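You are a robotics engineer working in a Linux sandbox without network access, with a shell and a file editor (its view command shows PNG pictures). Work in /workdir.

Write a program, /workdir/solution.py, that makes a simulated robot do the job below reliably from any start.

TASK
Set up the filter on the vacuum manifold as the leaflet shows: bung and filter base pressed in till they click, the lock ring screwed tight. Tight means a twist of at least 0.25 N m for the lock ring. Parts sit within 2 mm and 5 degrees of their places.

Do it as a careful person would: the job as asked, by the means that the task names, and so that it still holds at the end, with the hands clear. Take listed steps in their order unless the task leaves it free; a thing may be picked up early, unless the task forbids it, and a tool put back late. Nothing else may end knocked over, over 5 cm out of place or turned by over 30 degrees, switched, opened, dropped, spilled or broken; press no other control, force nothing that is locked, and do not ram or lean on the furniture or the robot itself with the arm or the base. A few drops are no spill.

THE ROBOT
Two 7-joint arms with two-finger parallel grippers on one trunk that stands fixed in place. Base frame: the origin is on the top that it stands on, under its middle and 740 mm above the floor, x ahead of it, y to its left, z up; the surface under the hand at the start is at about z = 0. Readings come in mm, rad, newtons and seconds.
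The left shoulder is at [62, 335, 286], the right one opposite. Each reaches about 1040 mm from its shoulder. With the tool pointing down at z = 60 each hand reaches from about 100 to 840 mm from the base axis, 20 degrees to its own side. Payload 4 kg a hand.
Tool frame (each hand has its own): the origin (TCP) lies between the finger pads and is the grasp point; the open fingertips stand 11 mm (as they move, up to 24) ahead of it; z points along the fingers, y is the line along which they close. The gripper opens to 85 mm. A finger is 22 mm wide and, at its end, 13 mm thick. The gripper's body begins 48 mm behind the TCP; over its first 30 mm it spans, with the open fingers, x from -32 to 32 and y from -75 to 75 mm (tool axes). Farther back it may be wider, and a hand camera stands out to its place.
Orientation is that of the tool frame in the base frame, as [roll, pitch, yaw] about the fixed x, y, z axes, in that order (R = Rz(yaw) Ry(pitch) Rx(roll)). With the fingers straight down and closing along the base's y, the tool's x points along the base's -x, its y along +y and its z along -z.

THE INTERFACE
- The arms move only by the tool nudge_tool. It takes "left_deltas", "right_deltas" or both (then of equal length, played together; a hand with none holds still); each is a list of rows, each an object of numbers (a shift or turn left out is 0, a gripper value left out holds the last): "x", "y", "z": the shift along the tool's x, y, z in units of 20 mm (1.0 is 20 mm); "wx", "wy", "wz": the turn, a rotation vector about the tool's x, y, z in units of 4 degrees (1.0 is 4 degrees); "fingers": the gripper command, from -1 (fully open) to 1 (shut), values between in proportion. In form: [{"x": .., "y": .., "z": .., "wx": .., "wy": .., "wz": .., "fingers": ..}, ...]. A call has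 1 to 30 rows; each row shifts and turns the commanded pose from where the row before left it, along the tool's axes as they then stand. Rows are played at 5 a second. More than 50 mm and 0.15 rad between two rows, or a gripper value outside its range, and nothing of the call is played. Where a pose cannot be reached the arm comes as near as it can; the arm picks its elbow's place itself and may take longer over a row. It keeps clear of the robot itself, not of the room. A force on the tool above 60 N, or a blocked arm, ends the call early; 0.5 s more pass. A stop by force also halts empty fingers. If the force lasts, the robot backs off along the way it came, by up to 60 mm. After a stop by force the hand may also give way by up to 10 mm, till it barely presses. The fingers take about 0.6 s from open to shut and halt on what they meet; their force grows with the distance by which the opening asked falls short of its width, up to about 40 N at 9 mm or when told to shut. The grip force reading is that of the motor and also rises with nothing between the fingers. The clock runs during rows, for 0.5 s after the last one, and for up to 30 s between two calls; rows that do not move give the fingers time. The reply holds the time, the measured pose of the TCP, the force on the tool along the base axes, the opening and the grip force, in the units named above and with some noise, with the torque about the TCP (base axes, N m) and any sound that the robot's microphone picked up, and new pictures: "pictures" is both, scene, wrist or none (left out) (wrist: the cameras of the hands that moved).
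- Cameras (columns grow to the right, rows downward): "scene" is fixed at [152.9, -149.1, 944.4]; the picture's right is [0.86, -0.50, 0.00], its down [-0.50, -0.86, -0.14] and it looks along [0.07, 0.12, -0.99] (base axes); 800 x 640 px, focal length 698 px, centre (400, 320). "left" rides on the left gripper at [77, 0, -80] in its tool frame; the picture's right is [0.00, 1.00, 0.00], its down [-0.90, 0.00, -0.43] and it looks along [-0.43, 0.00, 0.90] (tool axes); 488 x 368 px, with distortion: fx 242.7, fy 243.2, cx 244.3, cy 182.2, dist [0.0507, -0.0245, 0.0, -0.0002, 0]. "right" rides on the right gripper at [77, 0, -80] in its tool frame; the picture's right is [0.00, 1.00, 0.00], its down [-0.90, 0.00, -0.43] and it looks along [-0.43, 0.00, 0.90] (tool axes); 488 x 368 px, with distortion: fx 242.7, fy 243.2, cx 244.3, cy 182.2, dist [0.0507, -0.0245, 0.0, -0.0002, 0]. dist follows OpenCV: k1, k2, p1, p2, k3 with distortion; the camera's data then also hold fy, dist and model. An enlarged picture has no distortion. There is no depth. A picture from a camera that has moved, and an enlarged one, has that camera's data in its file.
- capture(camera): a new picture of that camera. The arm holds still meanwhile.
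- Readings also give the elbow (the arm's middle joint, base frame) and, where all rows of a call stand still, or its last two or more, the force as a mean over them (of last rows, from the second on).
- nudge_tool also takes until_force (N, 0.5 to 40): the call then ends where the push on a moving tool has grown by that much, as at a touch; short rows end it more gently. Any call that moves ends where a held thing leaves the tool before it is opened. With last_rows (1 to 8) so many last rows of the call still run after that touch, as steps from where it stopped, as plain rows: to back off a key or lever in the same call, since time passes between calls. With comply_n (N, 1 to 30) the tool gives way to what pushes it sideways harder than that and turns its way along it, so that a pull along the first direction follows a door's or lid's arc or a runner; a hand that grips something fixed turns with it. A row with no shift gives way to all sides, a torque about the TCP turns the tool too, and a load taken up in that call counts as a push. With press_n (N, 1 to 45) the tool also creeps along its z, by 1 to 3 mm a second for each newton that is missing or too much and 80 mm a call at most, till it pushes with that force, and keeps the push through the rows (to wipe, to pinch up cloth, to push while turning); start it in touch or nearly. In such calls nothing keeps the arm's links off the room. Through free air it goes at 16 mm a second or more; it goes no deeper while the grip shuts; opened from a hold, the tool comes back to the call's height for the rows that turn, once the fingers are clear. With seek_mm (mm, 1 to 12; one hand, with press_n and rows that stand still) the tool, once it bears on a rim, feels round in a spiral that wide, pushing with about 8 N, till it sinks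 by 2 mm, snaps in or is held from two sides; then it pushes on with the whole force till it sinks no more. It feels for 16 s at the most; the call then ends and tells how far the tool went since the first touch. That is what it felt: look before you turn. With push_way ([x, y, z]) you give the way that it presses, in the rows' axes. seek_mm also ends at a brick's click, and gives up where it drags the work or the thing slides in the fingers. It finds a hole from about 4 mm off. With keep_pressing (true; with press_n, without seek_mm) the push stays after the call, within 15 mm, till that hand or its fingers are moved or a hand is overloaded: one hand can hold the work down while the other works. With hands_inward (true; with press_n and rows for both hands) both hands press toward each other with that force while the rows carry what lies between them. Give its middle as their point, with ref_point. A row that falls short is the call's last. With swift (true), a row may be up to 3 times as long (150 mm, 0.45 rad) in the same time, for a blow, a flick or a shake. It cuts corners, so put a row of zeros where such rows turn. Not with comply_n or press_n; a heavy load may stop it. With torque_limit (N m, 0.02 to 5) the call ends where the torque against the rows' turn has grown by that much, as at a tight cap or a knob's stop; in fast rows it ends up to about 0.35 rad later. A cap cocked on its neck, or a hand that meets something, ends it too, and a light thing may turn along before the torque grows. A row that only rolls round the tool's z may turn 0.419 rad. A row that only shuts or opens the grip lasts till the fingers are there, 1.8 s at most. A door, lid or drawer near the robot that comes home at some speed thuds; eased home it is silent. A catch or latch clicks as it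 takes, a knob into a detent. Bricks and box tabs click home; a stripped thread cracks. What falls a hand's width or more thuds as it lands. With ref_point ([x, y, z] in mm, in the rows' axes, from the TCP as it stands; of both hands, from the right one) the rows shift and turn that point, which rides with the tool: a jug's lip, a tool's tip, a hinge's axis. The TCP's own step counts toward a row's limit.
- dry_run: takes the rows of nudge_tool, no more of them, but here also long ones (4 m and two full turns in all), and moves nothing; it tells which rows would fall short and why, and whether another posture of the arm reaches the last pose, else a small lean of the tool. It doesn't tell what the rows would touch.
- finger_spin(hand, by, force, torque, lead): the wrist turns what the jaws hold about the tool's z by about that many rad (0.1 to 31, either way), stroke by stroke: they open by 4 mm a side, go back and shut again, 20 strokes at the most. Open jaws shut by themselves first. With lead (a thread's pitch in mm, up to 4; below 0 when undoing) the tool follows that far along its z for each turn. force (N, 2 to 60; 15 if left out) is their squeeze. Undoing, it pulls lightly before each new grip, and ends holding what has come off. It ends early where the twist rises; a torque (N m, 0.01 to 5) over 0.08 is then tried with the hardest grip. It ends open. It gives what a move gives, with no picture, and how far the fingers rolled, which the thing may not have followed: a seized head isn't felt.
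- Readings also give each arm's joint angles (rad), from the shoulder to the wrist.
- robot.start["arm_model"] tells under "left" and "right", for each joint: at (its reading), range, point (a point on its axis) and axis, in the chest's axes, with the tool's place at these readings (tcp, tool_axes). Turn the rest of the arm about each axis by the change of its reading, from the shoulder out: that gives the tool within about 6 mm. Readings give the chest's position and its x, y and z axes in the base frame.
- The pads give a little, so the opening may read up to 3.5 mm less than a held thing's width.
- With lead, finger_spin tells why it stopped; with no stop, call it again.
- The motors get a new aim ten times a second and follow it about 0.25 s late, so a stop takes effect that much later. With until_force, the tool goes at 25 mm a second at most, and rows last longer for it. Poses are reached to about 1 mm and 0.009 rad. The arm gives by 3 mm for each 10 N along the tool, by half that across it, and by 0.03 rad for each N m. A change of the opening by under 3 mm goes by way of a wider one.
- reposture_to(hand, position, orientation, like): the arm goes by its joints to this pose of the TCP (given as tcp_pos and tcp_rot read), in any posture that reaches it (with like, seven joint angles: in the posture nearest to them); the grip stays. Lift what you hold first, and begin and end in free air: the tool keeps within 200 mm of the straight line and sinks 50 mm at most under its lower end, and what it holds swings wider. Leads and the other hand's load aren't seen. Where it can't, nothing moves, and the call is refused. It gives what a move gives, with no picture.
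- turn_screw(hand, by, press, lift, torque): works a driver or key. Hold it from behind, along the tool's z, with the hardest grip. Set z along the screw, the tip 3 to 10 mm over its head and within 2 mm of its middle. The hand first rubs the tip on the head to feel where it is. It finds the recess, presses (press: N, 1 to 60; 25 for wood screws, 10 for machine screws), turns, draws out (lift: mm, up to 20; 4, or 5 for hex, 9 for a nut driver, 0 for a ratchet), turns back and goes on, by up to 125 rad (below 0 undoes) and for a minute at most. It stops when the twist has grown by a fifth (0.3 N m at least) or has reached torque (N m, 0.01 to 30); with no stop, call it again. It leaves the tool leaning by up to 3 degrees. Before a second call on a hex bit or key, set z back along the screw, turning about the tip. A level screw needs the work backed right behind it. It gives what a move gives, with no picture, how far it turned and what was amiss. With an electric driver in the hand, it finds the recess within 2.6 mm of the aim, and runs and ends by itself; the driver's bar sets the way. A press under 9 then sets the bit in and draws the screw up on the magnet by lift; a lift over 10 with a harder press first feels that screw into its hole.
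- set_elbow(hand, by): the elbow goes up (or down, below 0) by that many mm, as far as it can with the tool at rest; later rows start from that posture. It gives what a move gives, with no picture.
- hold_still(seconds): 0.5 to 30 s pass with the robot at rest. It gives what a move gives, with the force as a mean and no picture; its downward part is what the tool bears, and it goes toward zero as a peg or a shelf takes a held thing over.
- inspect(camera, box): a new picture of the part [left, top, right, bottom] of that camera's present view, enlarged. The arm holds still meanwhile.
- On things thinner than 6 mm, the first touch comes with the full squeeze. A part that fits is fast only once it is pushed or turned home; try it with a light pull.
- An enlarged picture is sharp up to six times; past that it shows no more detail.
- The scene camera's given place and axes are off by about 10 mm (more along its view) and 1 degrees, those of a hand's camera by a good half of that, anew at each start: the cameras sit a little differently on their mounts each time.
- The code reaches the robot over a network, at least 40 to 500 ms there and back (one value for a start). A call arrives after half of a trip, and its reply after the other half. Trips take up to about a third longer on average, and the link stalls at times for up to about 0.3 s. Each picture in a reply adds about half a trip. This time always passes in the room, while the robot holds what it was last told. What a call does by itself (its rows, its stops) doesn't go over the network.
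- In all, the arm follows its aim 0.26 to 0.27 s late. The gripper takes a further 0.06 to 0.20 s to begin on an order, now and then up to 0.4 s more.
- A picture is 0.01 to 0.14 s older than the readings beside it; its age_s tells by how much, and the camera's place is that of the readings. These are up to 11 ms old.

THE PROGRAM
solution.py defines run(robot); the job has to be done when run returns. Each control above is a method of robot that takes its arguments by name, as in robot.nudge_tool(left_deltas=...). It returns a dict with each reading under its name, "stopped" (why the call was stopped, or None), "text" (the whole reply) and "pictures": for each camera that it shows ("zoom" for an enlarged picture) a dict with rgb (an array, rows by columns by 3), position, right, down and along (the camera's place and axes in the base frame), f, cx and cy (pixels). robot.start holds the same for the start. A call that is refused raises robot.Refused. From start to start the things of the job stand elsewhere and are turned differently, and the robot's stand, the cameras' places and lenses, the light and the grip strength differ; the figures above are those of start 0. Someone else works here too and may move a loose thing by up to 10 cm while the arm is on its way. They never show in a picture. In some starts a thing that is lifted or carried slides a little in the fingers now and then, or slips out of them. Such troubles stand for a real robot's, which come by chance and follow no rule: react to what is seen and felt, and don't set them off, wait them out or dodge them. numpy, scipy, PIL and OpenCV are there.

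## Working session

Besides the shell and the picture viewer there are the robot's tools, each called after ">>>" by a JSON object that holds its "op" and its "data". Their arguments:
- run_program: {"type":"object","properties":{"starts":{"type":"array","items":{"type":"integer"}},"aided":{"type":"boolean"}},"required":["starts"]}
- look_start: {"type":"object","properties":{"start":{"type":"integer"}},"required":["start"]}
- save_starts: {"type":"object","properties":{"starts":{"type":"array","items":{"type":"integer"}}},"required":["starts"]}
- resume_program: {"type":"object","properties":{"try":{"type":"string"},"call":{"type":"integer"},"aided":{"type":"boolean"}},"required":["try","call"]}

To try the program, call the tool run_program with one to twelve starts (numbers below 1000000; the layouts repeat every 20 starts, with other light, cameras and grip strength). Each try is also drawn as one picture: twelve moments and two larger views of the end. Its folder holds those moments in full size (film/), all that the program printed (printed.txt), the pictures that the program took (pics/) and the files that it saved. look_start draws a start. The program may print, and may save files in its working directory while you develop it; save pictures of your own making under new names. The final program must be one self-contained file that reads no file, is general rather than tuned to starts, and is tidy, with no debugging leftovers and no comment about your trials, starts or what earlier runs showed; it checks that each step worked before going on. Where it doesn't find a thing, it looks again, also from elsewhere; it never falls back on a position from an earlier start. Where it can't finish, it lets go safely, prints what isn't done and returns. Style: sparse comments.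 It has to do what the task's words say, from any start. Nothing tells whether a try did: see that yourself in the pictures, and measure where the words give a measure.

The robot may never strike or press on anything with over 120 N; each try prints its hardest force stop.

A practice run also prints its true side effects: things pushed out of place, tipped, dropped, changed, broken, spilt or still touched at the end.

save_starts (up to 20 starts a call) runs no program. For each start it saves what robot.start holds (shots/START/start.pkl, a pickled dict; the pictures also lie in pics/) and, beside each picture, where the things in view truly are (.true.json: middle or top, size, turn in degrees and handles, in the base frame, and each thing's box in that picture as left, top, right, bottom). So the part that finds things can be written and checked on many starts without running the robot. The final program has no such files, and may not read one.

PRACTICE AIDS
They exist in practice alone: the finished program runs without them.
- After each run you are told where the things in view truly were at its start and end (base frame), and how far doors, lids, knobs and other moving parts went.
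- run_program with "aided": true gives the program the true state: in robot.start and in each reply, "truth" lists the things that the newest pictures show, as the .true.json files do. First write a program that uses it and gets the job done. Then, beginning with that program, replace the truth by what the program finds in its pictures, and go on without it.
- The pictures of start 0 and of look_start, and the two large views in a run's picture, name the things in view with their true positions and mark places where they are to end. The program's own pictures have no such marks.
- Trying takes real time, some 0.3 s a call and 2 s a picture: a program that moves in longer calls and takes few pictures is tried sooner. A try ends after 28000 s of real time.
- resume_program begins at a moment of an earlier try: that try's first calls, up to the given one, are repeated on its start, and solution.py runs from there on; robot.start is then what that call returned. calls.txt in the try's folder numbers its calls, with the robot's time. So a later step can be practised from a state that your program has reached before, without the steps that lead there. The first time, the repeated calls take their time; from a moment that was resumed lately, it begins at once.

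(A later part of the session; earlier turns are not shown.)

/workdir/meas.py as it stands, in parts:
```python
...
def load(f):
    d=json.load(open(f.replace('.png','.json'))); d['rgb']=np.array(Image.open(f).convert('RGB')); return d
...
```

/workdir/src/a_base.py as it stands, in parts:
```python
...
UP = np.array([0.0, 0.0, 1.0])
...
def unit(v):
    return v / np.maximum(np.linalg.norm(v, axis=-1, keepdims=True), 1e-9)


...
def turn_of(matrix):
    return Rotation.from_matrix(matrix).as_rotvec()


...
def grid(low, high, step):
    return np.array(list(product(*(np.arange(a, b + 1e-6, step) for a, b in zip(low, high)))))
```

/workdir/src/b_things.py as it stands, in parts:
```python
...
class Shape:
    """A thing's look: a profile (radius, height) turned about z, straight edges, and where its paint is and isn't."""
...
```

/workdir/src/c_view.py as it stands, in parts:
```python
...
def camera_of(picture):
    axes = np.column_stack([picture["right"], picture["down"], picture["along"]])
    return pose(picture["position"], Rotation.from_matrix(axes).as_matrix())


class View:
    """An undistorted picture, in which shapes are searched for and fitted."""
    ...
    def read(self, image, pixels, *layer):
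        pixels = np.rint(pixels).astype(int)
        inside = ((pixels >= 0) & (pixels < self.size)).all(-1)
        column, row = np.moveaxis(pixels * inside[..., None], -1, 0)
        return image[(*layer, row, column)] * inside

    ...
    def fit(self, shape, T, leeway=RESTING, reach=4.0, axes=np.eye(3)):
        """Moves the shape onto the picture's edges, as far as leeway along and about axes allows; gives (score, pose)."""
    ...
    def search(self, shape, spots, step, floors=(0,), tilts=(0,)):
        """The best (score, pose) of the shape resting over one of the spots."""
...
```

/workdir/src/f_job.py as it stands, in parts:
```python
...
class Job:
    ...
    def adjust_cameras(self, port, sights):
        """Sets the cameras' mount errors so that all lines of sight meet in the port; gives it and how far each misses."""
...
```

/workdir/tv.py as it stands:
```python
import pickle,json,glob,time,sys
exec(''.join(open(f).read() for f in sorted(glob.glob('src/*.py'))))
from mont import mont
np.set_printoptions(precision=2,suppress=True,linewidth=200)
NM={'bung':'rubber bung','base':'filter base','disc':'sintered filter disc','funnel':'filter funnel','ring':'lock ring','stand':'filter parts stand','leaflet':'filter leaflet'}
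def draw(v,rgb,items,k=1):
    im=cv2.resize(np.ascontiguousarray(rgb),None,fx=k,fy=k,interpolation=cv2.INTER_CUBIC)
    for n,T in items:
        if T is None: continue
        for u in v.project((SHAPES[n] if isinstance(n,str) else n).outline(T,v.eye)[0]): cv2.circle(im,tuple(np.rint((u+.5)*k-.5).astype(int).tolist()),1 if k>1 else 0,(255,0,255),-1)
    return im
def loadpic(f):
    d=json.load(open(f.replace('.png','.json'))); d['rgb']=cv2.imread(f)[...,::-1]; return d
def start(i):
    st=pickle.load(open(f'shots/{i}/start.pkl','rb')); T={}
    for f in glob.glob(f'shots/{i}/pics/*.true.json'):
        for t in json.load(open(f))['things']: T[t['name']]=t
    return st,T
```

```bash
cd /workdir && ls runs/033_start36 | head -20; grep -v "^\[[0-9]* [0-9]*s cpu[0-9]*\]      shift" runs/033_start36/log.txt | cut -c1-215 | head -130
```

```text
calls.txt
film
film.png
log.txt
pics
printed.txt
solution.py
state0000.pkl
state0033.pkl
state0039.pkl
state0087.pkl
state0138.pkl
state0168.pkl
state0200.pkl
state0239.pkl
state0250.pkl
state0259.pkl
state0268.pkl
state0277.pkl
state0286.pkl
[0 0s cpu1] === step; stack [] []
[0 0s cpu2]   plan left [300. 430. 420.] h-60 t0 way [420] from q [ 1.9  -0.32  1.39  1.76  0.31  1.45  2.57] 0.7s
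[1 5s cpu2]   plan right [ 300. -430.  420.] h90 t0 way [420] from q [ 0.1   0.34 -0.56  1.38  0.18  1.47  2.49] 0.6s
[2 10s cpu2] find_port
[4 13s cpu2]   plan left [300. 430. 420.] h-30 t0 way [420] from q [ 0.86 -0.25  0.89  1.42  0.21  1.87  1.13] 0.3s
[5 15s cpu3]   plan right [ 300. -430.  420.] h90 t0 way [420] from q [-0.44 -0.1  -0.03  1.4  -0.01  1.84  1.98] 0.3s
[7 18s cpu6]    search leaflet 0.79 [497.57  78.94   0.  ] tilt 0 2.2s ([588.0, 73.0, 133.0], 0)
[7 18s cpu14]    search manifold 0.63 [351.75  73.37  33.  ] tilt 0 8.4s 
[7 18s cpu14]   noticed ['leaflet', 'manifold']
[7 18s cpu14]   plan left [337.  87. 256.] h-42 t0 way [256] from q [ 0.68 -0.24  0.82  1.63  0.17  1.68  0.67] 0.2s
[9 33s cpu15]    fit manifold 0.61 [358.19  73.06  33.  ] moved [ 6.44 -0.31 -0.  ] tilt 0.0 
[9 33s cpu16]    search manifold 0.60 [358.19  73.07  33.  ] tilt 0 1.9s 
[9 33s cpu16]   noticed ['manifold']
[10 33s cpu17]    search port 0.41 [358.16  72.13  33.  ] tilt 0 0.3s 
[10 33s cpu17]    fit port 0.52 [357.29  72.83  28.01] moved [-0.87  0.7  -4.99] tilt 0.0 
[10 33s cpu17]   adjust_cameras [357.87  69.95  66.  ] miss [0.] [-0.  0.  0.] [0. 0. 0.] [0. 0. 0.] [0. 0. 0.] 0.0s
[10 33s cpu17]   plan left [411.  61. 236.] h-122 t0 way [236] from q [ 0.95  0.2   0.28  1.82 -0.06  1.13  0.07] 0.2s
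[12 40s cpu18]    search port 0.42 [353.96  62.72  33.  ] tilt 0 0.2s 
[12 40s cpu18]    fit port 0.60 [353.36  64.41  26.24] moved [-0.61  1.7  -6.76] tilt 0.0 
[12 40s cpu18]   adjust_cameras [350.34  68.55  66.  ] miss [0. 0.] [5.04 3.76 0.89] [-0.16  0.2   0.09] [0. 0. 0.] [0. 0. 0.] 0.1s
[12 40s cpu18]   plan left [338.  76. 136.] h-122 t0 way [136] from q [ 0.72  0.38  0.09  1.62 -0.04  1.14  1.51] 0.1s
[14 44s cpu18]    search port 0.29 [348.95  68.06  33.  ] tilt 0 0.2s 
[14 44s cpu18]    fit port 0.54 [351.03  71.24  25.03] moved [ 2.08  3.17 -7.97] tilt 0.0 
[14 44s cpu18]   adjust_cameras [350.1   69.49  66.  ] miss [0.   0.01 0.01] [ 4.39  7.14 -4.62] [ 0.07  0.27 -0.09] [0. 0. 0.] [0. 0. 0.] 0.1s
[14 44s cpu19]   plan left [372.  64. 121.] h-42 t0 way [121] from q [ 0.77  0.39  0.05  2.   -0.03  0.75  1.42] 0.2s
[16 48s cpu19]    search port 0.55 [351.1   72.45  33.  ] tilt 0 0.3s 
[16 48s cpu19]    fit port 0.60 [350.03  73.05  31.02] moved [-1.06  0.61 -1.98] tilt 0.0 
[16 48s cpu19]   adjust_cameras [349.96  70.    66.  ] miss [0.03 0.02 0.02 0.03] [ 6.76  6.17 -7.64] [-0.36 -0.26 -0.17] [0. 0. 0.] [0. 0. 0.] 0.2s
[16 48s cpu20]   plan left [340.  75. 136.] h38 t0 way [136] from q [ 1.02  0.5   0.44  1.91 -0.29  0.8   0.3 ] 0.2s
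[18 53s cpu20]    search port 0.49 [349.19  71.36  33.  ] tilt 0 0.2s 
[18 53s cpu20]    fit port 0.54 [348.7   71.03  30.69] moved [-0.49 -0.33 -2.31] tilt 0.0 
[18 53s cpu20]   adjust_cameras [350.14  70.29  66.  ] miss [0.25 0.22 0.02 0.23 0.28] [ 7.15  7.5  -6.63] [-0.06 -0.43  0.08] [0. 0. 0.] [0. 0. 0.] 0.1s
[18 53s cpu20]   plan left [365.  12. 236.] h38 t0 way [236] from q [ 1.35  0.49  0.85  2.01 -0.48  0.85 -0.91] 0.1s
[20 56s cpu21]    search port 0.47 [349.45  71.81  33.  ] tilt 0 0.3s 
[20 56s cpu21]    fit port 0.56 [348.37  72.03  28.65] moved [-1.08  0.21 -4.35] tilt 0.0 
[20 56s cpu21]   adjust_cameras [350.19  70.36  66.  ] miss [0.31 0.36 0.1  0.37 0.23 0.22] [ 6.79  6.92 -7.03] [-0.25 -0.32 -0.2 ] [0. 0. 0.] [0. 0. 0.] 0.2s
[20 56s cpu22]   plan left [300. 430. 420.] h0 t0 way [420] from q [ 1.41  0.47  0.91  1.65 -0.4   1.22 -1.08] 0.8s
[21 63s cpu22]   plan right [339.  54. 256.] h54 t0 way [256] from q [-0.43 -0.13 -0.02  1.61 -0.    1.66  1.98] 0.2s
[23 68s cpu23]    search port 0.35 [353.81  72.71  33.  ] tilt 0 0.2s 
[23 68s cpu23]    fit port 0.37 [353.34  72.38  29.33] moved [-0.47 -0.33 -3.67] tilt 0.0 
[23 68s cpu23]   plan right [354. 124. 236.] h-26 t0 way [236] from q [ 0.53  0.53 -0.67  1.45  0.33  1.29 -0.28] 0.2s
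[25 72s cpu23]    search port 0.47 [352.08  70.11  33.  ] tilt 0 0.2s 
[25 72s cpu23]    fit port 0.48 [351.21  70.08  30.29] moved [-0.87 -0.03 -2.71] tilt 0.0 
[25 72s cpu23]   adjust_cameras [350.19  70.36  66.  ] miss [0.31 0.36 0.1  0.37 0.23 0.22 0.  ] [ 6.79  6.92 -7.03] [-0.25 -0.32 -0.2 ] [0.53 0.91 0.1 ] [-0.04  0.02  0.01] 0.1s
[25 72s cpu23]   plan right [344.  57. 136.] h-26 t0 way [136] from q [ 0.83  0.63 -0.3   1.23  0.18  1.31 -1.58] 0.2s
[27 75s cpu24]    search port 0.41 [351.51  66.85  33.  ] tilt 0 0.2s 
[27 75s cpu24]    fit port 0.57 [349.8   68.32  28.55] moved [-1.71  1.47 -4.45] tilt 0.0 
[27 75s cpu24]   adjust_cameras [350.19  70.36  66.  ] miss [0.31 0.36 0.1  0.37 0.23 0.22 0.01 0.01] [ 6.78  6.92 -7.03] [-0.25 -0.32 -0.2 ] [-1.2   3.32 -6.52] [ 0.12  0.11 -0.06] 0.1s
[27 75s cpu24]   plan right [354.  92. 121.] h54 t0 way [121] from q [ 0.75  0.61 -0.28  1.64  0.2   0.92 -1.55] 0.2s
[29 80s cpu25]    search port 0.49 [350.72  70.05  33.  ] tilt 0 0.2s 
[29 80s cpu25]    fit port 0.58 [351.17  71.02  35.02] moved [0.44 0.96 2.02] tilt 0.0 
[29 80s cpu25]   adjust_cameras [350.19  70.34  66.  ] miss [0.32 0.34 0.09 0.36 0.27 0.22 0.02 0.05 0.04] [ 6.73  6.89 -7.04] [-0.26 -0.3  -0.22] [-2.17  3.48 -5.07] [ 0.19  0.41 -0.18] 0.2s
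[29 80s cpu25]   plan right [347.  60. 136.] h134 t0 way [136] from q [ 0.59  0.76 -0.63  1.51  0.5   1.03 -0.41] 0.2s
[31 85s cpu26]    search port 0.50 [350.11  69.98  33.  ] tilt 0 0.2s 
[31 85s cpu26]    fit port 0.52 [350.06  70.04  33.2 ] moved [-0.05  0.06  0.2 ] tilt 0.0 
[31 85s cpu26]   adjust_cameras [350.19  70.21  66.  ] miss [0.37 0.23 0.1  0.29 0.47 0.24 0.01 0.11 0.09 0.13] [ 6.46  6.72 -7.02] [-0.29 -0.21 -0.29] [-1.16  3.49 -5.89] [0.22 0.14 0.03] 0.2s
[31 85s cpu26]   plan right [407.  91. 236.] h134 t0 way [236] from q [ 0.37  0.83 -1.01  1.62  0.77  1.13  0.77] 0.1s
[33 88s cpu26]    search port 0.57 [349.25  70.68  33.  ] tilt 0 0.3s 
[33 88s cpu26]    fit port 0.61 [349.26  69.86  29.6 ] moved [ 0.02 -0.82 -3.4 ] tilt 0.0 
[33 88s cpu27]   adjust_cameras [350.12  70.22  66.  ] miss [0.33 0.25 0.13 0.28 0.47 0.25 0.08 0.02 0.25 0.26 0.07] [ 6.49  6.6  -7.23] [-0.32 -0.21 -0.31] [-2.79  2.79 -5.12] [-0.04  0.65 -0.46] 0.2s
[33 88s cpu27] === step; stack [] []
[33 88s cpu27]   plan right [ 300. -430.  420.] h0 t0 way [420] from q [ 0.41  0.82 -1.03  1.21  0.69  1.46  1.  ] 0.4s
[34 95s cpu27] take bung
[35 95s cpu33]    search stand 0.83 [ 344.29 -135.49   -0.  ] tilt 0 5.4s ([343.0, -136.0, 19.0], 0)
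[35 95s cpu34]    search bung 0.83 [208.93 183.04  15.  ] tilt 0 0.5s ([208.0, 183.0, 15.0], 0)
[35 95s cpu36]    search base 0.80 [247.37  10.07  36.  ] tilt 0 2.1s ([246.0, 10.0, 36.0], 0)
[35 95s cpu36]    search disc 0.82 [ 324.81 -160.17    4.  ] tilt 0 0.4s ([312.0, -151.0, 42.0], 0)
[35 95s cpu38]    search funnel 0.68 [345.54 217.71  42.5 ] tilt 0 2.1s ([344.0, 217.0, 43.0], 0)
[35 95s cpu39]    search ring 0.76 [429.39  13.14  10.5 ] tilt 0 0.7s ([428.0, 13.0, 11.0], 0)
[35 95s cpu39]   noticed ['stand', 'bung', 'base', 'disc', 'funnel', 'ring']
[35 95s cpu43]   plan right [209. 183.  78.] h105 t0 way [422, 'J', 78] from q [-0.97 -0.13 -0.47  1.59 -0.06  1.67  0.5 ] 4.3s
[35 95s cpu47]   plan right [209. 183. 250.] h165 t0 way [250] from q [-0.97 -0.13 -0.47  1.59 -0.06  1.67  0.5 ] 3.7s
[37 121s cpu47]    fit bung 0.84 [207.81 182.34  15.  ] moved [-1.12 -0.7   0.  ] tilt 0.0 ([208.0, 183.0, 15.0], 0)
[37 121s cpu48]    search bung 0.84 [207.84 182.36  15.  ] tilt 0 0.4s ([208.0, 183.0, 15.0], 0)
[37 121s cpu49]    search bung 0.20 [209.75 184.38  16.12] tilt 79 1.0s ([208.0, 183.0, 15.0], 0)
[37 121s cpu49]    fit base 0.80 [247.7   10.09  36.  ] moved [0.34 0.02 0.  ] tilt 0.0 ([246.0, 10.0, 36.0], 0)
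[37 121s cpu49]    fit funnel 0.63 [345.82 218.27  42.5 ] moved [0.28 0.56 0.  ] tilt 0.0 ([344.0, 217.0, 43.0], 0)
[37 121s cpu49]    fit ring 0.63 [429.78  13.91  10.5 ] moved [0.39 0.77 0.  ] tilt 0.0 ([428.0, 13.0, 11.0], 0)
[37 121s cpu49]    fit stand 0.44 [ 346.18 -135.76    0.  ] moved [ 1.88 -0.28  0.  ] tilt 0.0 ([343.0, -136.0, 19.0], 0)
[37 121s cpu50]    search stand 0.35 [332.66  89.32   0.  ] tilt 0 0.7s ([343.0, -136.0, 19.0], 0)
[37 121s cpu50]   noticed ['bung', 'base', 'funnel', 'ring', 'stand']
[37 121s cpu53]   plan right [208. 182.  78.] h120 t0 way [78] from q [ 0.76  0.85 -1.19  1.23  0.78  1.52  1.05] 3.0s
[39 130s cpu53] FAILED in take the bung is no longer where it was
[39 130s cpu53] === step; stack [] []
[39 130s cpu54]   plan right [ 300. -430.  420.] h0 t0 way [420] from q [ 0.82  0.96 -0.89  1.49  0.8   1.08  0.21] 1.3s
[40 138s cpu55] take bung
[41 138s cpu55]    fit stand 0.83 [ 344.3  -135.48   -0.  ] moved [-1.88  0.28 -0.  ] tilt 0.0 ([343.0, -136.0, 19.0], 0)
[41 138s cpu56]    search bung 0.83 [216.81 109.37  15.  ] tilt 0 0.5s ([216.0, 109.0, 15.0], 0)
[41 138s cpu56]    fit base 0.79 [247.37  10.07  36.  ] moved [-0.34 -0.02  0.  ] tilt 0.0 ([246.0, 10.0, 36.0], 0)
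[41 138s cpu56]    fit disc 0.82 [ 324.82 -160.15    4.  ] moved [0.01 0.02 0.  ] tilt 0.0 ([312.0, -151.0, 42.0], 0)
[41 138s cpu56]    fit funnel 0.67 [345.54 217.72  42.5 ] moved [-0.28 -0.55 -0.  ] tilt 0.0 ([344.0, 217.0, 43.0], 0)
[41 138s cpu56]    fit ring 0.75 [429.41  13.13  10.5 ] moved [-0.37 -0.78  0.  ] tilt 0.0 ([428.0, 13.0, 11.0], 0)
[41 138s cpu56]   noticed ['stand', 'bung', 'base', 'disc', 'funnel', 'ring']
[41 138s cpu59]   plan right [217. 109.  78.] h60 t0 way [422, 422, 78] from q [-0.74 -0.13 -0.28  1.6  -0.04  1.66  0.45] 2.6s
[41 138s cpu59]   plan right [217. 109. 250.] h60 t0 way [250] from q [-0.74 -0.13 -0.28  1.6  -0.04  1.66  0.45] 0.6s
[43 149s cpu60]    fit bung 0.80 [216.41 109.23  15.  ] moved [-0.4  -0.15  0.  ] tilt 0.0 ([216.0, 109.0, 15.0], 0)
[43 149s cpu60]    search bung 0.79 [216.46 109.18  15.  ] tilt 0 0.2s ([216.0, 109.0, 15.0], 0)
[43 149s cpu60]    search bung 0.22 [215.87  95.13  16.12] tilt 79 0.5s ([216.0, 109.0, 15.0], 0)
[43 149s cpu60]    fit base 0.86 [247.82  10.69  36.  ] moved [0.45 0.62 0.  ] tilt 0.0 ([246.0, 10.0, 36.0], 0)
[43 149s cpu61]    search funnel 0.30 [247.91  18.88  42.5 ] tilt 180 0.7s ([344.0, 217.0, 43.0], 0)
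[43 149s cpu66]    search funnel 0.30 [341.16 105.15  21.46] tilt 93 4.3s ([344.0, 217.0, 43.0], 0)
[43 149s cpu66]    fit ring 0.80 [428.85  14.65  10.5 ] moved [-0.55  1.52  0.  ] tilt 0.0 ([428.0, 13.0, 11.0], 0)
[43 149s cpu66]    fit stand 0.48 [ 345.62 -134.34    0.  ] moved [1.33 1.14 0.  ] tilt 0.0 ([343.0, -136.0, 19.0], 0)
[43 149s cpu67]    search stand 0.50 [331.67  75.85  -0.  ] tilt 0 1.0s ([343.0, -136.0, 19.0], 0)
[43 149s cpu67]   noticed ['bung', 'base', 'ring', 'stand']
[43 149s cpu69]   plan right [216. 109.  78.] h60 t0 way [78] from q [ 0.62  0.65 -1.06  1.48  0.57  1.36 -0.67] 2.2s
[45 161s cpu69]    fit bung 0.77 [216.4  109.24  15.  ] moved [-0.01  0.02 -0.  ] tilt 0.0 ([216.0, 109.0, 15.0], 0)
[50 170s cpu69]   fingers right 0 -> 33.6 28.9 at [217.1 109.4  43.1] F [ 0.24 -0.21  0.96] 0.0s
[52 174s cpu69] put_on right
[52 174s cpu72]   plan right [351.  70. 154.] h30 t-0 way [154] from q [ 0.66  0.79 -0.95  1.68  0.72  1.07 -0.8 ] 2.4s
[55 180s cpu72]    fit bung 0.43 [348.62  70.34 124.65] moved [-1.18 -0.78 -1.05] tilt 2.8 ([349.0, 71.0, 126.0], 0)
[55 180s cpu72]    fit bung 0.45 [347.52  69.69 123.19] moved [-2.28 -1.43  1.49] tilt 3.3 ([349.0, 71.0, 126.0], 0)
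[55 180s cpu72]   gauge bung foot [-0.31 -0.   43.1 ] -> [-3.89  0.09 45.6 ] turned 3.4
[61 191s cpu72]    ! ["stopped in row 9 (right hand): the force on the tool changed by as much as was asked; the commanded pose now lies on the row's line, as far along as t"]
[63 194s cpu72]    ! ["stopped in row 4 (right hand): the force on the tool changed by as much as was asked; the commanded pose now lies on the row's line, as far along as t"]
[66 198s cpu72]    ! ["stopped in row 3 (right hand): the force on the tool changed by as much as was asked; the commanded pose now lies on the row's line, as far along as t"]
[71 208s cpu72]    ! ["stopped in row 11 (right hand): the force on the tool changed by as much as was asked; the commanded pose now lies on the row's line, as far along as "]
[77 217s cpu72]    ! ['heard: snap']
[82 225s cpu72]   sink push 8.2 at [349.9  70.2  90.9] over 1.7 F [-0.05 -0.04  8.11] foot-axis [-1.44 -0.76 45.16] 0.1s
[82 225s cpu72] let_go right
[84 228s cpu72]   fingers right 46 -> 47.0 0.0 at [349.9  70.2  90.8] F [0.06 0.44 0.25] 0.0s
[85 230s cpu74]   plan right [394.  59. 120.] h-15 t0 way [120] from q [ 0.47  0.73 -0.81  1.64  0.65  1.   -0.95] 2.3s
[87 235s cpu75]    fit bung 0.75 [349.84  69.52  62.66] moved [-0.28 -0.7  -0.34] tilt 0.6 ([350.0, 70.0, 63.0], 0)
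[87 235s cpu75]    fit bung 0.75 [349.86  69.52  62.69] moved [-0.26 -0.7  -4.31] tilt 0.6 ([350.0, 70.0, 63.0], 0)
[87 235s cpu75]   sits bung True [-0.25 -0.55 -0.34] tilt 0.6 2.7s
[87 235s cpu75] === step; stack ['bung'] ['snap']
[87 235s cpu76]   plan right [ 300. -430.  420.] h0 t0 way [420] from q [ 0.51  0.76 -0.6   1.52  0.47  1.01 -1.5 ] 0.9s
[88 242s cpu76] take base
[89 242s cpu76]    fit stand 0.46 [328.82  73.18  -0.  ] moved [-2.85 -2.67  0.  ] tilt 0.0 ([343.0, -136.0, 19.0], 0)
[89 242s cpu80]    search stand 0.83 [ 344.29 -135.49   -0.  ] tilt 0 3.5s ([343.0, -136.0, 19.0], 0)
```

```bash
cd /workdir && ls runs/033_start36/*.jpg | sed 's/.*\///' | tr '\n' ' '; cat mont.py; python3 -c "
import cv2,glob
for f in sorted(glob.glob('runs/033_start36/*.jpg'))[:12]: print(cv2.imread(f).shape,end=' ')"; R=runs/033_start36; python3 mont.py 3 $R/v0014_port.jpg $R/v0018_port.jpg $R/v0023_port.jpg $R/v0045_bung.jpg $R/v0055_bung.jpg $R/v0087_bung.jpg
```

```text
v0007_notice.jpg v0009_notice.jpg v0010_port.jpg v0012_port.jpg v0014_port.jpg v0016_port.jpg v0018_port.jpg v0020_port.jpg v0023_port.jpg v0025_port.jpg v0027_port.jpg v0029_port.jpg v0031_port.jpg v0033_port.jpg v0035_notice.jpg v0037_notice.jpg v0039_bung.jpg v0041_notice.jpg v0043_notice.jpg v0045_bung.jpg v0055_bung.jpg v0087_bung.jpg v0089_notice.jpg v0091_notice.jpg v0093_base.jpg v0103_base.jpg v0138_base.jpg v0140_notice.jpg v0142_notice.jpg v0144_disc.jpg v0154_disc.jpg v0168_disc.jpg v0170_notice.jpg v0172_notice.jpg v0174_funnel.jpg v0184_funnel.jpg v0200_funnel.jpg v0202_notice.jpg v0204_notice.jpg v0206_ring.jpg v0216_ring.jpg v0239_ring.jpg import sys,glob
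from PIL import Image, ImageDraw
def mont(files,cols,out='tmp/a.png',size=None):
    ims=[Image.open(f).convert('RGB') if isinstance(f,str) else Image.fromarray(f) for f in files]
    w,h=size or (max(i.size[0] for i in ims),max(i.size[1] for i in ims))
    im=Image.new('RGB',(w*cols,h*((len(ims)+cols-1)//cols)))
    for k,i in enumerate(ims):
        if size: i=i.resize(size)
        if isinstance(files[k],str): ImageDraw.Draw(i).text((3,3),files[k].split('/')[-1],fill=(255,255,0))
        im.paste(i,((k%cols)*w,(k//cols)*h))
    im.save(out)
if __name__=='__main__':
    mont(sys.argv[2:],int(sys.argv[1]))
(640, 800, 3) (372, 488, 3) (372, 488, 3) (372, 488, 3) (372, 488, 3) (372, 488, 3) (372, 488, 3) (372, 488, 3) (372, 488, 3) (372, 488, 3) (372, 488, 3) (372, 488, 3) 
```

View /workdir/tmp/a.png

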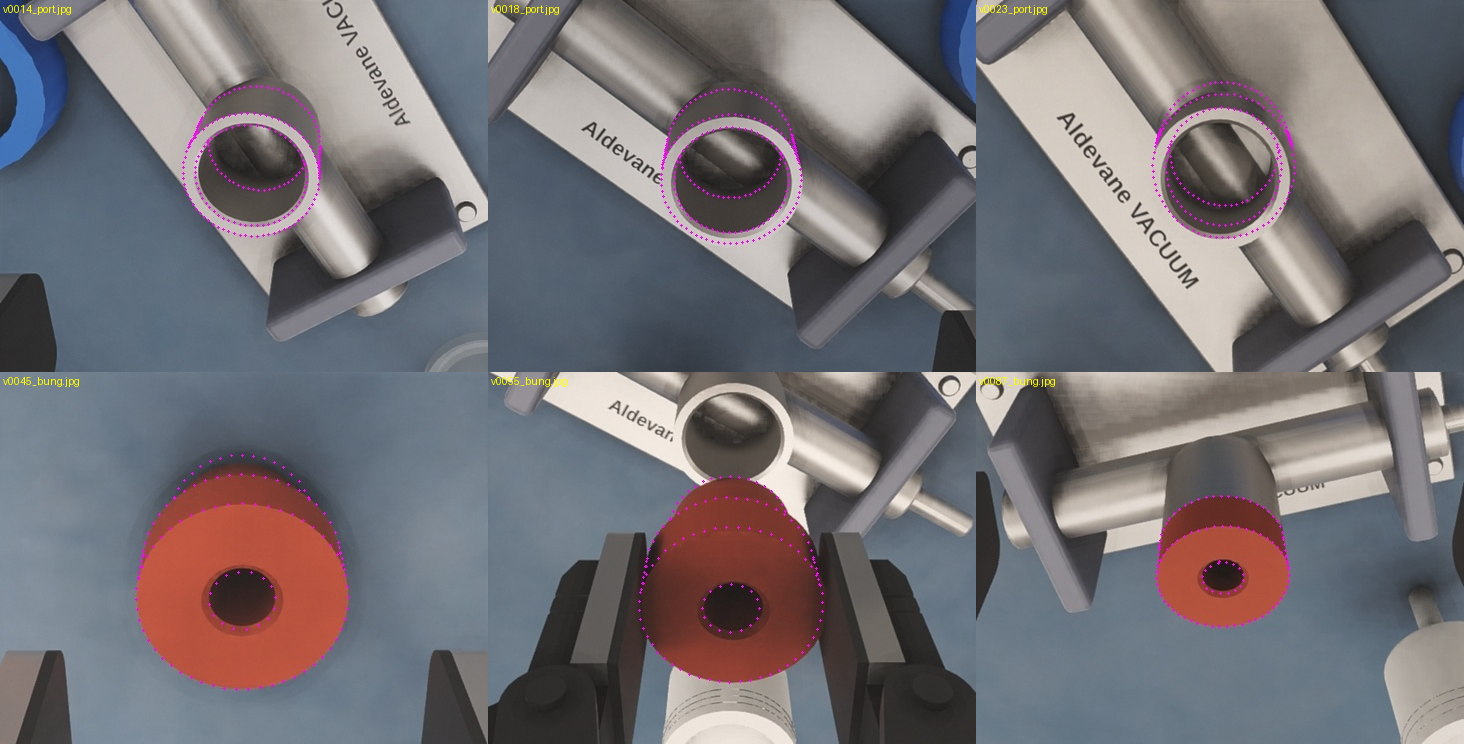

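```bash
cd /workdir && R=runs/033_start36; python3 mont.py 3 $R/v0093_base.jpg $R/v0103_base.jpg $R/v0138_base.jpg $R/v0144_disc.jpg $R/v0154_disc.jpg $R/v0168_disc.jpg $R/v0174_funnel.jpg $R/v0184_funnel.jpg $R/v0200_funnel.jpg $R/v0206_ring.jpg $R/v0216_ring.jpg $R/v0239_ring.jpg; grep -v "^\[[0-9]* [0-9]*s cpu[0-9]*\]      shift" $R/log.txt | tail -n +131 | grep "gauge\|sits\|sink\|FAILED\|heard\|fingers\|tighten\|plan.*t[67]" | cut -c1-200 | head -40; ls $R/pics | head -8
```

```text
[98 282s cpu99]   fingers right 0 -> 46.6 28.9 at [247.    9.9  72.2] F [-0.2   0.02  0.09] 0.0s
[103 292s cpu102]   gauge base foot [ 0.3 -0.  72.2] -> [-1.91  0.03 71.86] turned 3.2
[130 338s cpu102]    ! ['heard: snap, pop']
[133 342s cpu102]   sink push 9.2 at [349.2  67.1 127. ] over 5.6 F [-1.01 -1.16  8.69] foot-axis [ 0.03 -1.57 55.13] 0.1s
[135 346s cpu102]   fingers right 59 -> 59.0 0.1 at [349.2  66.8 127.2] F [-0.22  0.11  0.21] 0.0s
[138 352s cpu104]   sits base True [ 0.03 -0.34  1.48] tilt 0.8 2.0s
[149 384s cpu114]   fingers left 0 -> 30.7 29.1 at [ 310.9 -150.1   64.4] F [-0.14  0.11 -0.05] 0.0s
[154 394s cpu116]   gauge disc foot [ 0.37 -0.   26.4 ] -> [ 0.37 -0.   26.4 ] turned 0.0
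[163 410s cpu116]   sink push 5.5 at [350.   70.1 149.6] over 2.7 F [-0.72  0.52  5.09] foot-axis [  0.08   0.19 123.2 ] 0.0s
[165 413s cpu116]   fingers left 44 -> 44.5 0.0 at [350.1  70.9 148.9] F [-0.02 -0.4   0.4 ] 0.0s
[168 418s cpu119]   sits disc True [-1.06  0.46 -0.22] tilt 0.3 2.3s
[179 453s cpu131]   fingers right 0 -> 39.4 28.6 at [345.4 217.7  85.8] F [-0.2  -0.22  1.45] 0.0s
[184 463s cpu133]   gauge funnel foot [-0.52 -0.   85.8 ] -> [-1.53  0.07 85.88] turned 0.6
[195 482s cpu133]   sink push 5.3 at [349.9  70.5 212.3] over 1.9 F [ 0.16 -0.13  4.65] foot-axis [ -0.28  -0.4  126.41] 0.0s
[197 485s cpu133]   fingers right 58 -> 58.2 0.1 at [349.9  70.5 211.6] F [-0.2   0.13  0.28] 0.0s
[200 490s cpu134]   sits funnel True [-0.11  0.05  0.38] tilt 0.4 1.6s
[211 517s cpu139]   fingers right 0 -> 57.4 28.7 at [428.8  13.1  34.2] F [-0.31 -0.04  0.06] 0.0s
[216 528s cpu141]   gauge ring foot [-0.3  0.  34.2] -> [-0.84  0.07 34.76] turned 1.0
[234 570s cpu141]   sink push 0.2 at [350.3  71.2 166.1] over -0.7 F [-0.23  0.1  -0.14] foot-axis [ -0.14   0.8  131.33] 0.1s
[236 573s cpu141]   fingers right 69 -> 69.5 0.1 at [350.3  71.2 166.1] F [-0.04  0.19  0.11] 0.0s
[239 578s cpu143]   sits ring True [ 0.01 -0.78 -0.16] tilt 0.5 1.8s
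[240 584s cpu144] tighten
[240 584s cpu158]   plan left [384. 128. 127.] h-120 t63 way [417, 'J', 127] from q [ 1.26 -0.51  0.95  1.65  0.41  1.79 -0.29] 4.7s
[248 620s cpu158]   fingers left 0 -> 45.9 28.9 at [350.9  70.7  93.2] F [ 0.09  0.11 -0.09] 0.0s
[248 620s cpu159] FAILED in plan there is no free way for the hand
[249 623s cpu159]   fingers left 64 -> 63.8 0.1 at [350.9  70.7  93.2] F [ 0.12 -0.11  0.32] 0.0s
[250 626s cpu159] FAILED in tighten there is no free way for the hand
[251 631s cpu160] tighten
[251 631s cpu172]   plan right [385.   9. 119.] h120 t70 way [119] from q [-0.68 -0.12 -0.24  1.6  -0.03  1.65  0.45] 5.5s
[257 658s cpu172]   fingers right 0 -> 46.2 28.6 at [350.2  70.4  93.2] F [ 0.17 -0.21  0.02] 0.0s
[257 658s cpu174] FAILED in plan there is no free way for the hand
[258 661s cpu174]   fingers right 64 -> 64.3 0.0 at [350.2  70.4  93.1] F [0.28 0.25 0.16] 0.0s
[259 664s cpu174] FAILED in tighten there is no free way for the hand
[260 669s cpu175] tighten
[260 669s cpu190]   plan left [384. 128. 127.] h-120 t63 way [127] from q [-0.62 -0.13 -0.18  1.61 -0.02  1.66  2.  ] 5.8s
[266 700s cpu190]   fingers left 0 -> 45.9 28.6 at [350.   69.7  92.1] F [-0.05  0.09  0.05] 0.0s
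[266 700s cpu192] FAILED in plan there is no free way for the hand
[267 702s cpu192]   fingers left 64 -> 64.0 0.0 at [349.9  69.6  92. ] F [ 0.03 -0.15 -0.22] 0.0s
[268 705s cpu192] FAILED in tighten there is no free way for the hand
[269 710s cpu193] tighten
000_left.json
000_left.png
000_right.json
000_right.png
000_scene.json
000_scene.png
010_zoom.json
010_zoom.png
```

View /workdir/tmp/a.png

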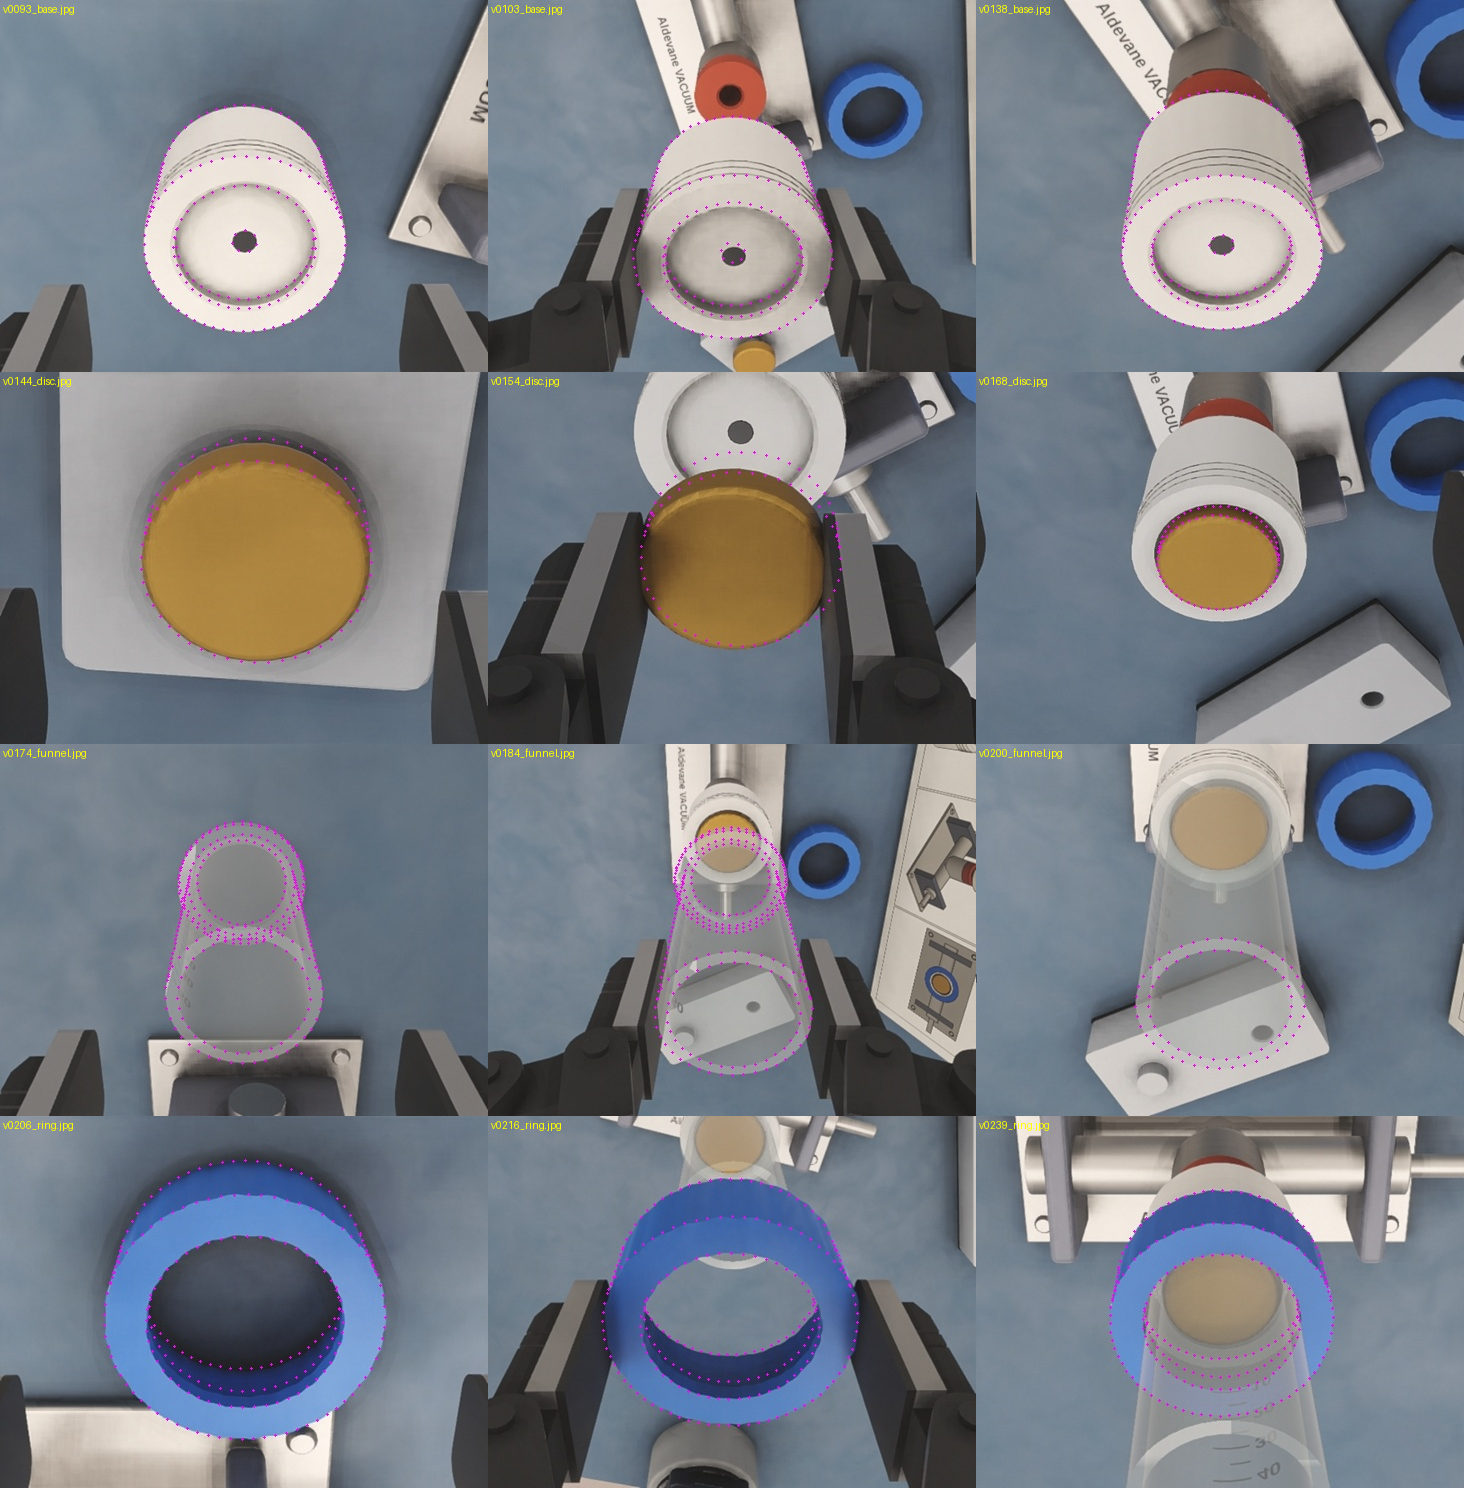

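```bash
cd /workdir && cat >> tv.py <<'E'
def saved(run,pat):
    for f in sorted(glob.glob(f'runs/{run}*/v*_{pat}.pkl')):
        d=f.rsplit('/',1)[0]; n=int(f.rsplit('/',1)[1][1:5]); cam,Ts,truth,arms=pickle.load(open(f,'rb'))
        g=glob.glob(f'{d}/pics/{n:03d}_zoom.png')
        if g: p=loadpic(g[0]); yield n,p,cam,Ts,truth,arms
class R:
    class Refused(Exception): pass
def job(i):
    r=R(); r.start=start(i%20)[0]; return Job(r)
E
cat > t11.py <<'E'
from tv import *
run=sys.argv[1]; j=job(16)
for prof in ([(17,66),(13.85,66)],[(16.9,66),(13.9,66)],[(17,66),(14.1,66)],[(17,45),(17,66),(13.85,66),(13.85,45)]):
    sh=Shape('pale',prof,spacing=1.0,painted=[(15.4*np.cos(a),15.4*np.sin(a),66) for a in np.arange(0,6.28,.3)]); sights=[]; out=[]; ims=[]
    for k,(n,p,cam,Ts,truth,arms) in enumerate(saved(run,'port')):
        a=j.arms[k//6]; v=View(p,camera_of(p)); H=arms[k//6][0]; a.mount=np.linalg.inv(H)@camera_of(p)
        s,T=v.search(sh,grid((332,52),(368,88),1.5),1.5,floors=(-8,-4,0,4,8))
        s,T=v.fit(sh,T,(50,50,30,1e-4,1e-4,1),reach=1.2); out.append((round(s,2),round(T[2,3],1))); ims.append(draw(v,p['rgb'],[(sh,T)]))
        sights.append((a,H,unit(T[:3,3]+UP*66-v.eye)@v.axes))
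    port,miss=j.adjust_cameras(np.array([350,70,66.]),sights); print(prof,port,miss,'\n  ',[(float(a),float(b)) for a,b in out],[(a.mount_error[:3,3],np.degrees(turn_of(a.mount_error[:3,:3]))) for a in j.arms])
E
OMP_NUM_THREADS=1 python3 t11.py 033
```

```text
[(17, 66), (13.85, 66)] [380.41  18.52  66.  ] [0.02 0.01 0.03 0.03] 
   [(0.68, -1.8), (0.62, -12.4), (0.59, -4.3), (0.4, -1.1)] [(array([ 51.7 , -43.67, 276.33]), array([-37.92,  36.39,  -0.13])), (array([0., 0., 0.]), array([0., 0., 0.]))]
[(16.9, 66), (13.9, 66)] [380.36  18.81  66.  ] [0.02 0.01 0.03 0.03] 
   [(0.64, -0.9), (0.62, -12.0), (0.67, -3.2), (0.45, -10.6)] [(array([ 51.49, -43.85, 276.24]), array([-37.9 ,  36.41,  -0.13])), (array([0., 0., 0.]), array([0., 0., 0.]))]
[(17, 66), (14.1, 66)] [380.85  17.08  66.  ] [0.02 0.01 0.03 0.03] 
   [(0.67, -3.6), (0.73, -6.1), (0.68, -6.0), (0.41, -1.9)] [(array([ 52.9 , -42.85, 276.73]), array([-38.01,  36.29,  -0.13])), (array([0., 0., 0.]), array([0., 0., 0.]))]
[(17, 45), (17, 66), (13.85, 66), (13.85, 45)] [381.11  19.83  66.  ] [0.02 0.01 0.03 0.03] 
   [(0.48, -11.2), (0.6, -14.1), (0.56, -13.8), (0.61, -8.7)] [(array([ 51.49, -45.  , 275.67]), array([-37.8 ,  36.52,  -0.13])), (array([0., 0., 0.]), array([0., 0., 0.]))]
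```

```bash
cd /workdir && ls runs/033_start36/pics | grep png | tr '\n' ' '; cat runs/033_start36/pics/010_zoom.json; grep -n inspect runs/033_start36/calls.txt | head -5
```

```text
000_left.png 000_right.png 000_scene.png 010_zoom.png 013_zoom.png 014_zoom.png 017_zoom.png 019_zoom.png 022_zoom.png 024_zoom.png 027_zoom.png 031_zoom.png 034_zoom.png 037_zoom.png 039_zoom.png 042_zoom.png 044_zoom.png 047_zoom.png 050_zoom.png 053_zoom.png 056_zoom.png 059_zoom.png 062_zoom.png 074_zoom.png 110_zoom.png 113_zoom.png 116_zoom.png 119_zoom.png 130_zoom.png 168_zoom.png 170_zoom.png 173_zoom.png 175_zoom.png 186_zoom.png 201_zoom.png 203_zoom.png 206_zoom.png 208_zoom.png 219_zoom.png 236_zoom.png 238_zoom.png 240_zoom.png 242_zoom.png 253_zoom.png 278_zoom.png {"position": [18.4, 81.6, 956.9], "right": [-0.0994, -0.995, 0.0], "down": [-0.9607, 0.096, -0.2605], "along": [0.2592, -0.0259, -0.9655], "f": 689.4, "cx": 400.0, "cy": 320.0, "age_s": 0.03}7:7 17.8 s inspect
9:9 33.4 s inspect
10:10 36.0 s inspect
12:12 40.6 s inspect
14:14 43.8 s inspect
```

```bash
cd /workdir && python3 - <<'E'
s=open('tv.py').read()
s=s.replace('''        g=glob.glob(f'{d}/pics/{n:03d}_zoom.png')
        if g: p=loadpic(g[0]); yield n,p,cam,Ts,truth,arms''','''        calls=[int(l.split()[0]) for l in open(d+'/calls.txt') if 'inspect' in l]; g=sorted(glob.glob(f'{d}/pics/*_zoom.png'),key=lambda x:int(x.split('/')[-1].split('_')[0]))
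        yield n,loadpic(g[calls.index(n)-len(calls)]),cam,Ts,truth,arms''')
open('tv.py','w').write(s)
E
OMP_NUM_THREADS=1 python3 t11.py 033
```

```text
[(17, 66), (13.85, 66)] [350.08  70.17  66.  ] [0.32 0.18 0.22 0.1  0.29 0.18 2.55 0.33 0.07 0.3  0.09 0.3 ] 
   [(0.62, -12.4), (0.66, -5.7), (0.57, -9.3), (0.75, -8.5), (0.62, -6.6), (0.59, -4.3), (0.4, -1.1), (0.58, -2.0), (0.63, -3.5), (0.74, -3.9), (0.63, -5.5), (0.64, -2.3)] [(array([ 8.31,  6.07, -6.22]), array([-0.3 , -0.21, -0.09])), (array([-2.29,  3.2 , -4.26]), array([ 0.16,  0.53, -0.33]))]
[(16.9, 66), (13.9, 66)] [350.09  70.14  66.  ] [0.3  0.14 0.17 0.03 0.16 0.14 3.12 0.28 0.03 0.25 0.08 0.22] 
   [(0.62, -12.0), (0.74, -4.6), (0.72, -7.9), (0.79, -7.8), (0.72, -6.2), (0.67, -3.2), (0.45, -10.6), (0.66, -0.6), (0.74, -3.0), (0.83, -3.4), (0.69, -3.9), (0.73, -1.1)] [(array([ 8.11,  5.81, -6.66]), array([-0.38, -0.15, -0.12])), (array([-2.39,  2.97, -4.57]), array([ 0.09,  0.53, -0.26]))]
[(17, 66), (14.1, 66)] [350.04  70.07  66.  ] [0.2  0.07 0.06 0.04 0.11 0.09 2.46 0.27 0.03 0.16 0.05 0.25] 
   [(0.73, -6.1), (0.8, -6.8), (0.82, -8.5), (0.84, -8.8), (0.77, -7.6), (0.68, -6.0), (0.41, -1.9), (0.67, -3.0), (0.79, -4.0), (0.84, -4.5), (0.79, -4.7), (0.79, -3.0)] [(array([ 8.14,  6.23, -6.58]), array([-0.26, -0.15, -0.22])), (array([-2.29,  2.93, -5.09]), array([ 0.05,  0.48, -0.21]))]
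[(17, 45), (17, 66), (13.85, 66), (13.85, 45)] [350.18  70.16  66.  ] [0.14 0.29 0.07 0.49 0.51 0.09 0.24 0.05 0.02 0.18 0.12 0.24] 
   [(0.6, -14.1), (0.58, -13.1), (0.5, -9.3), (0.54, -9.4), (0.52, -12.1), (0.56, -13.8), (0.61, -8.7), (0.55, -11.1), (0.52, -4.9), (0.56, -5.0), (0.51, -5.7), (0.62, -9.8)] [(array([ 8.48,  5.08, -8.32]), array([-0.71, -0.27, -0.09])), (array([-2.63,  1.79, -6.48]), array([-0.3 ,  0.62, -0.22]))]
```

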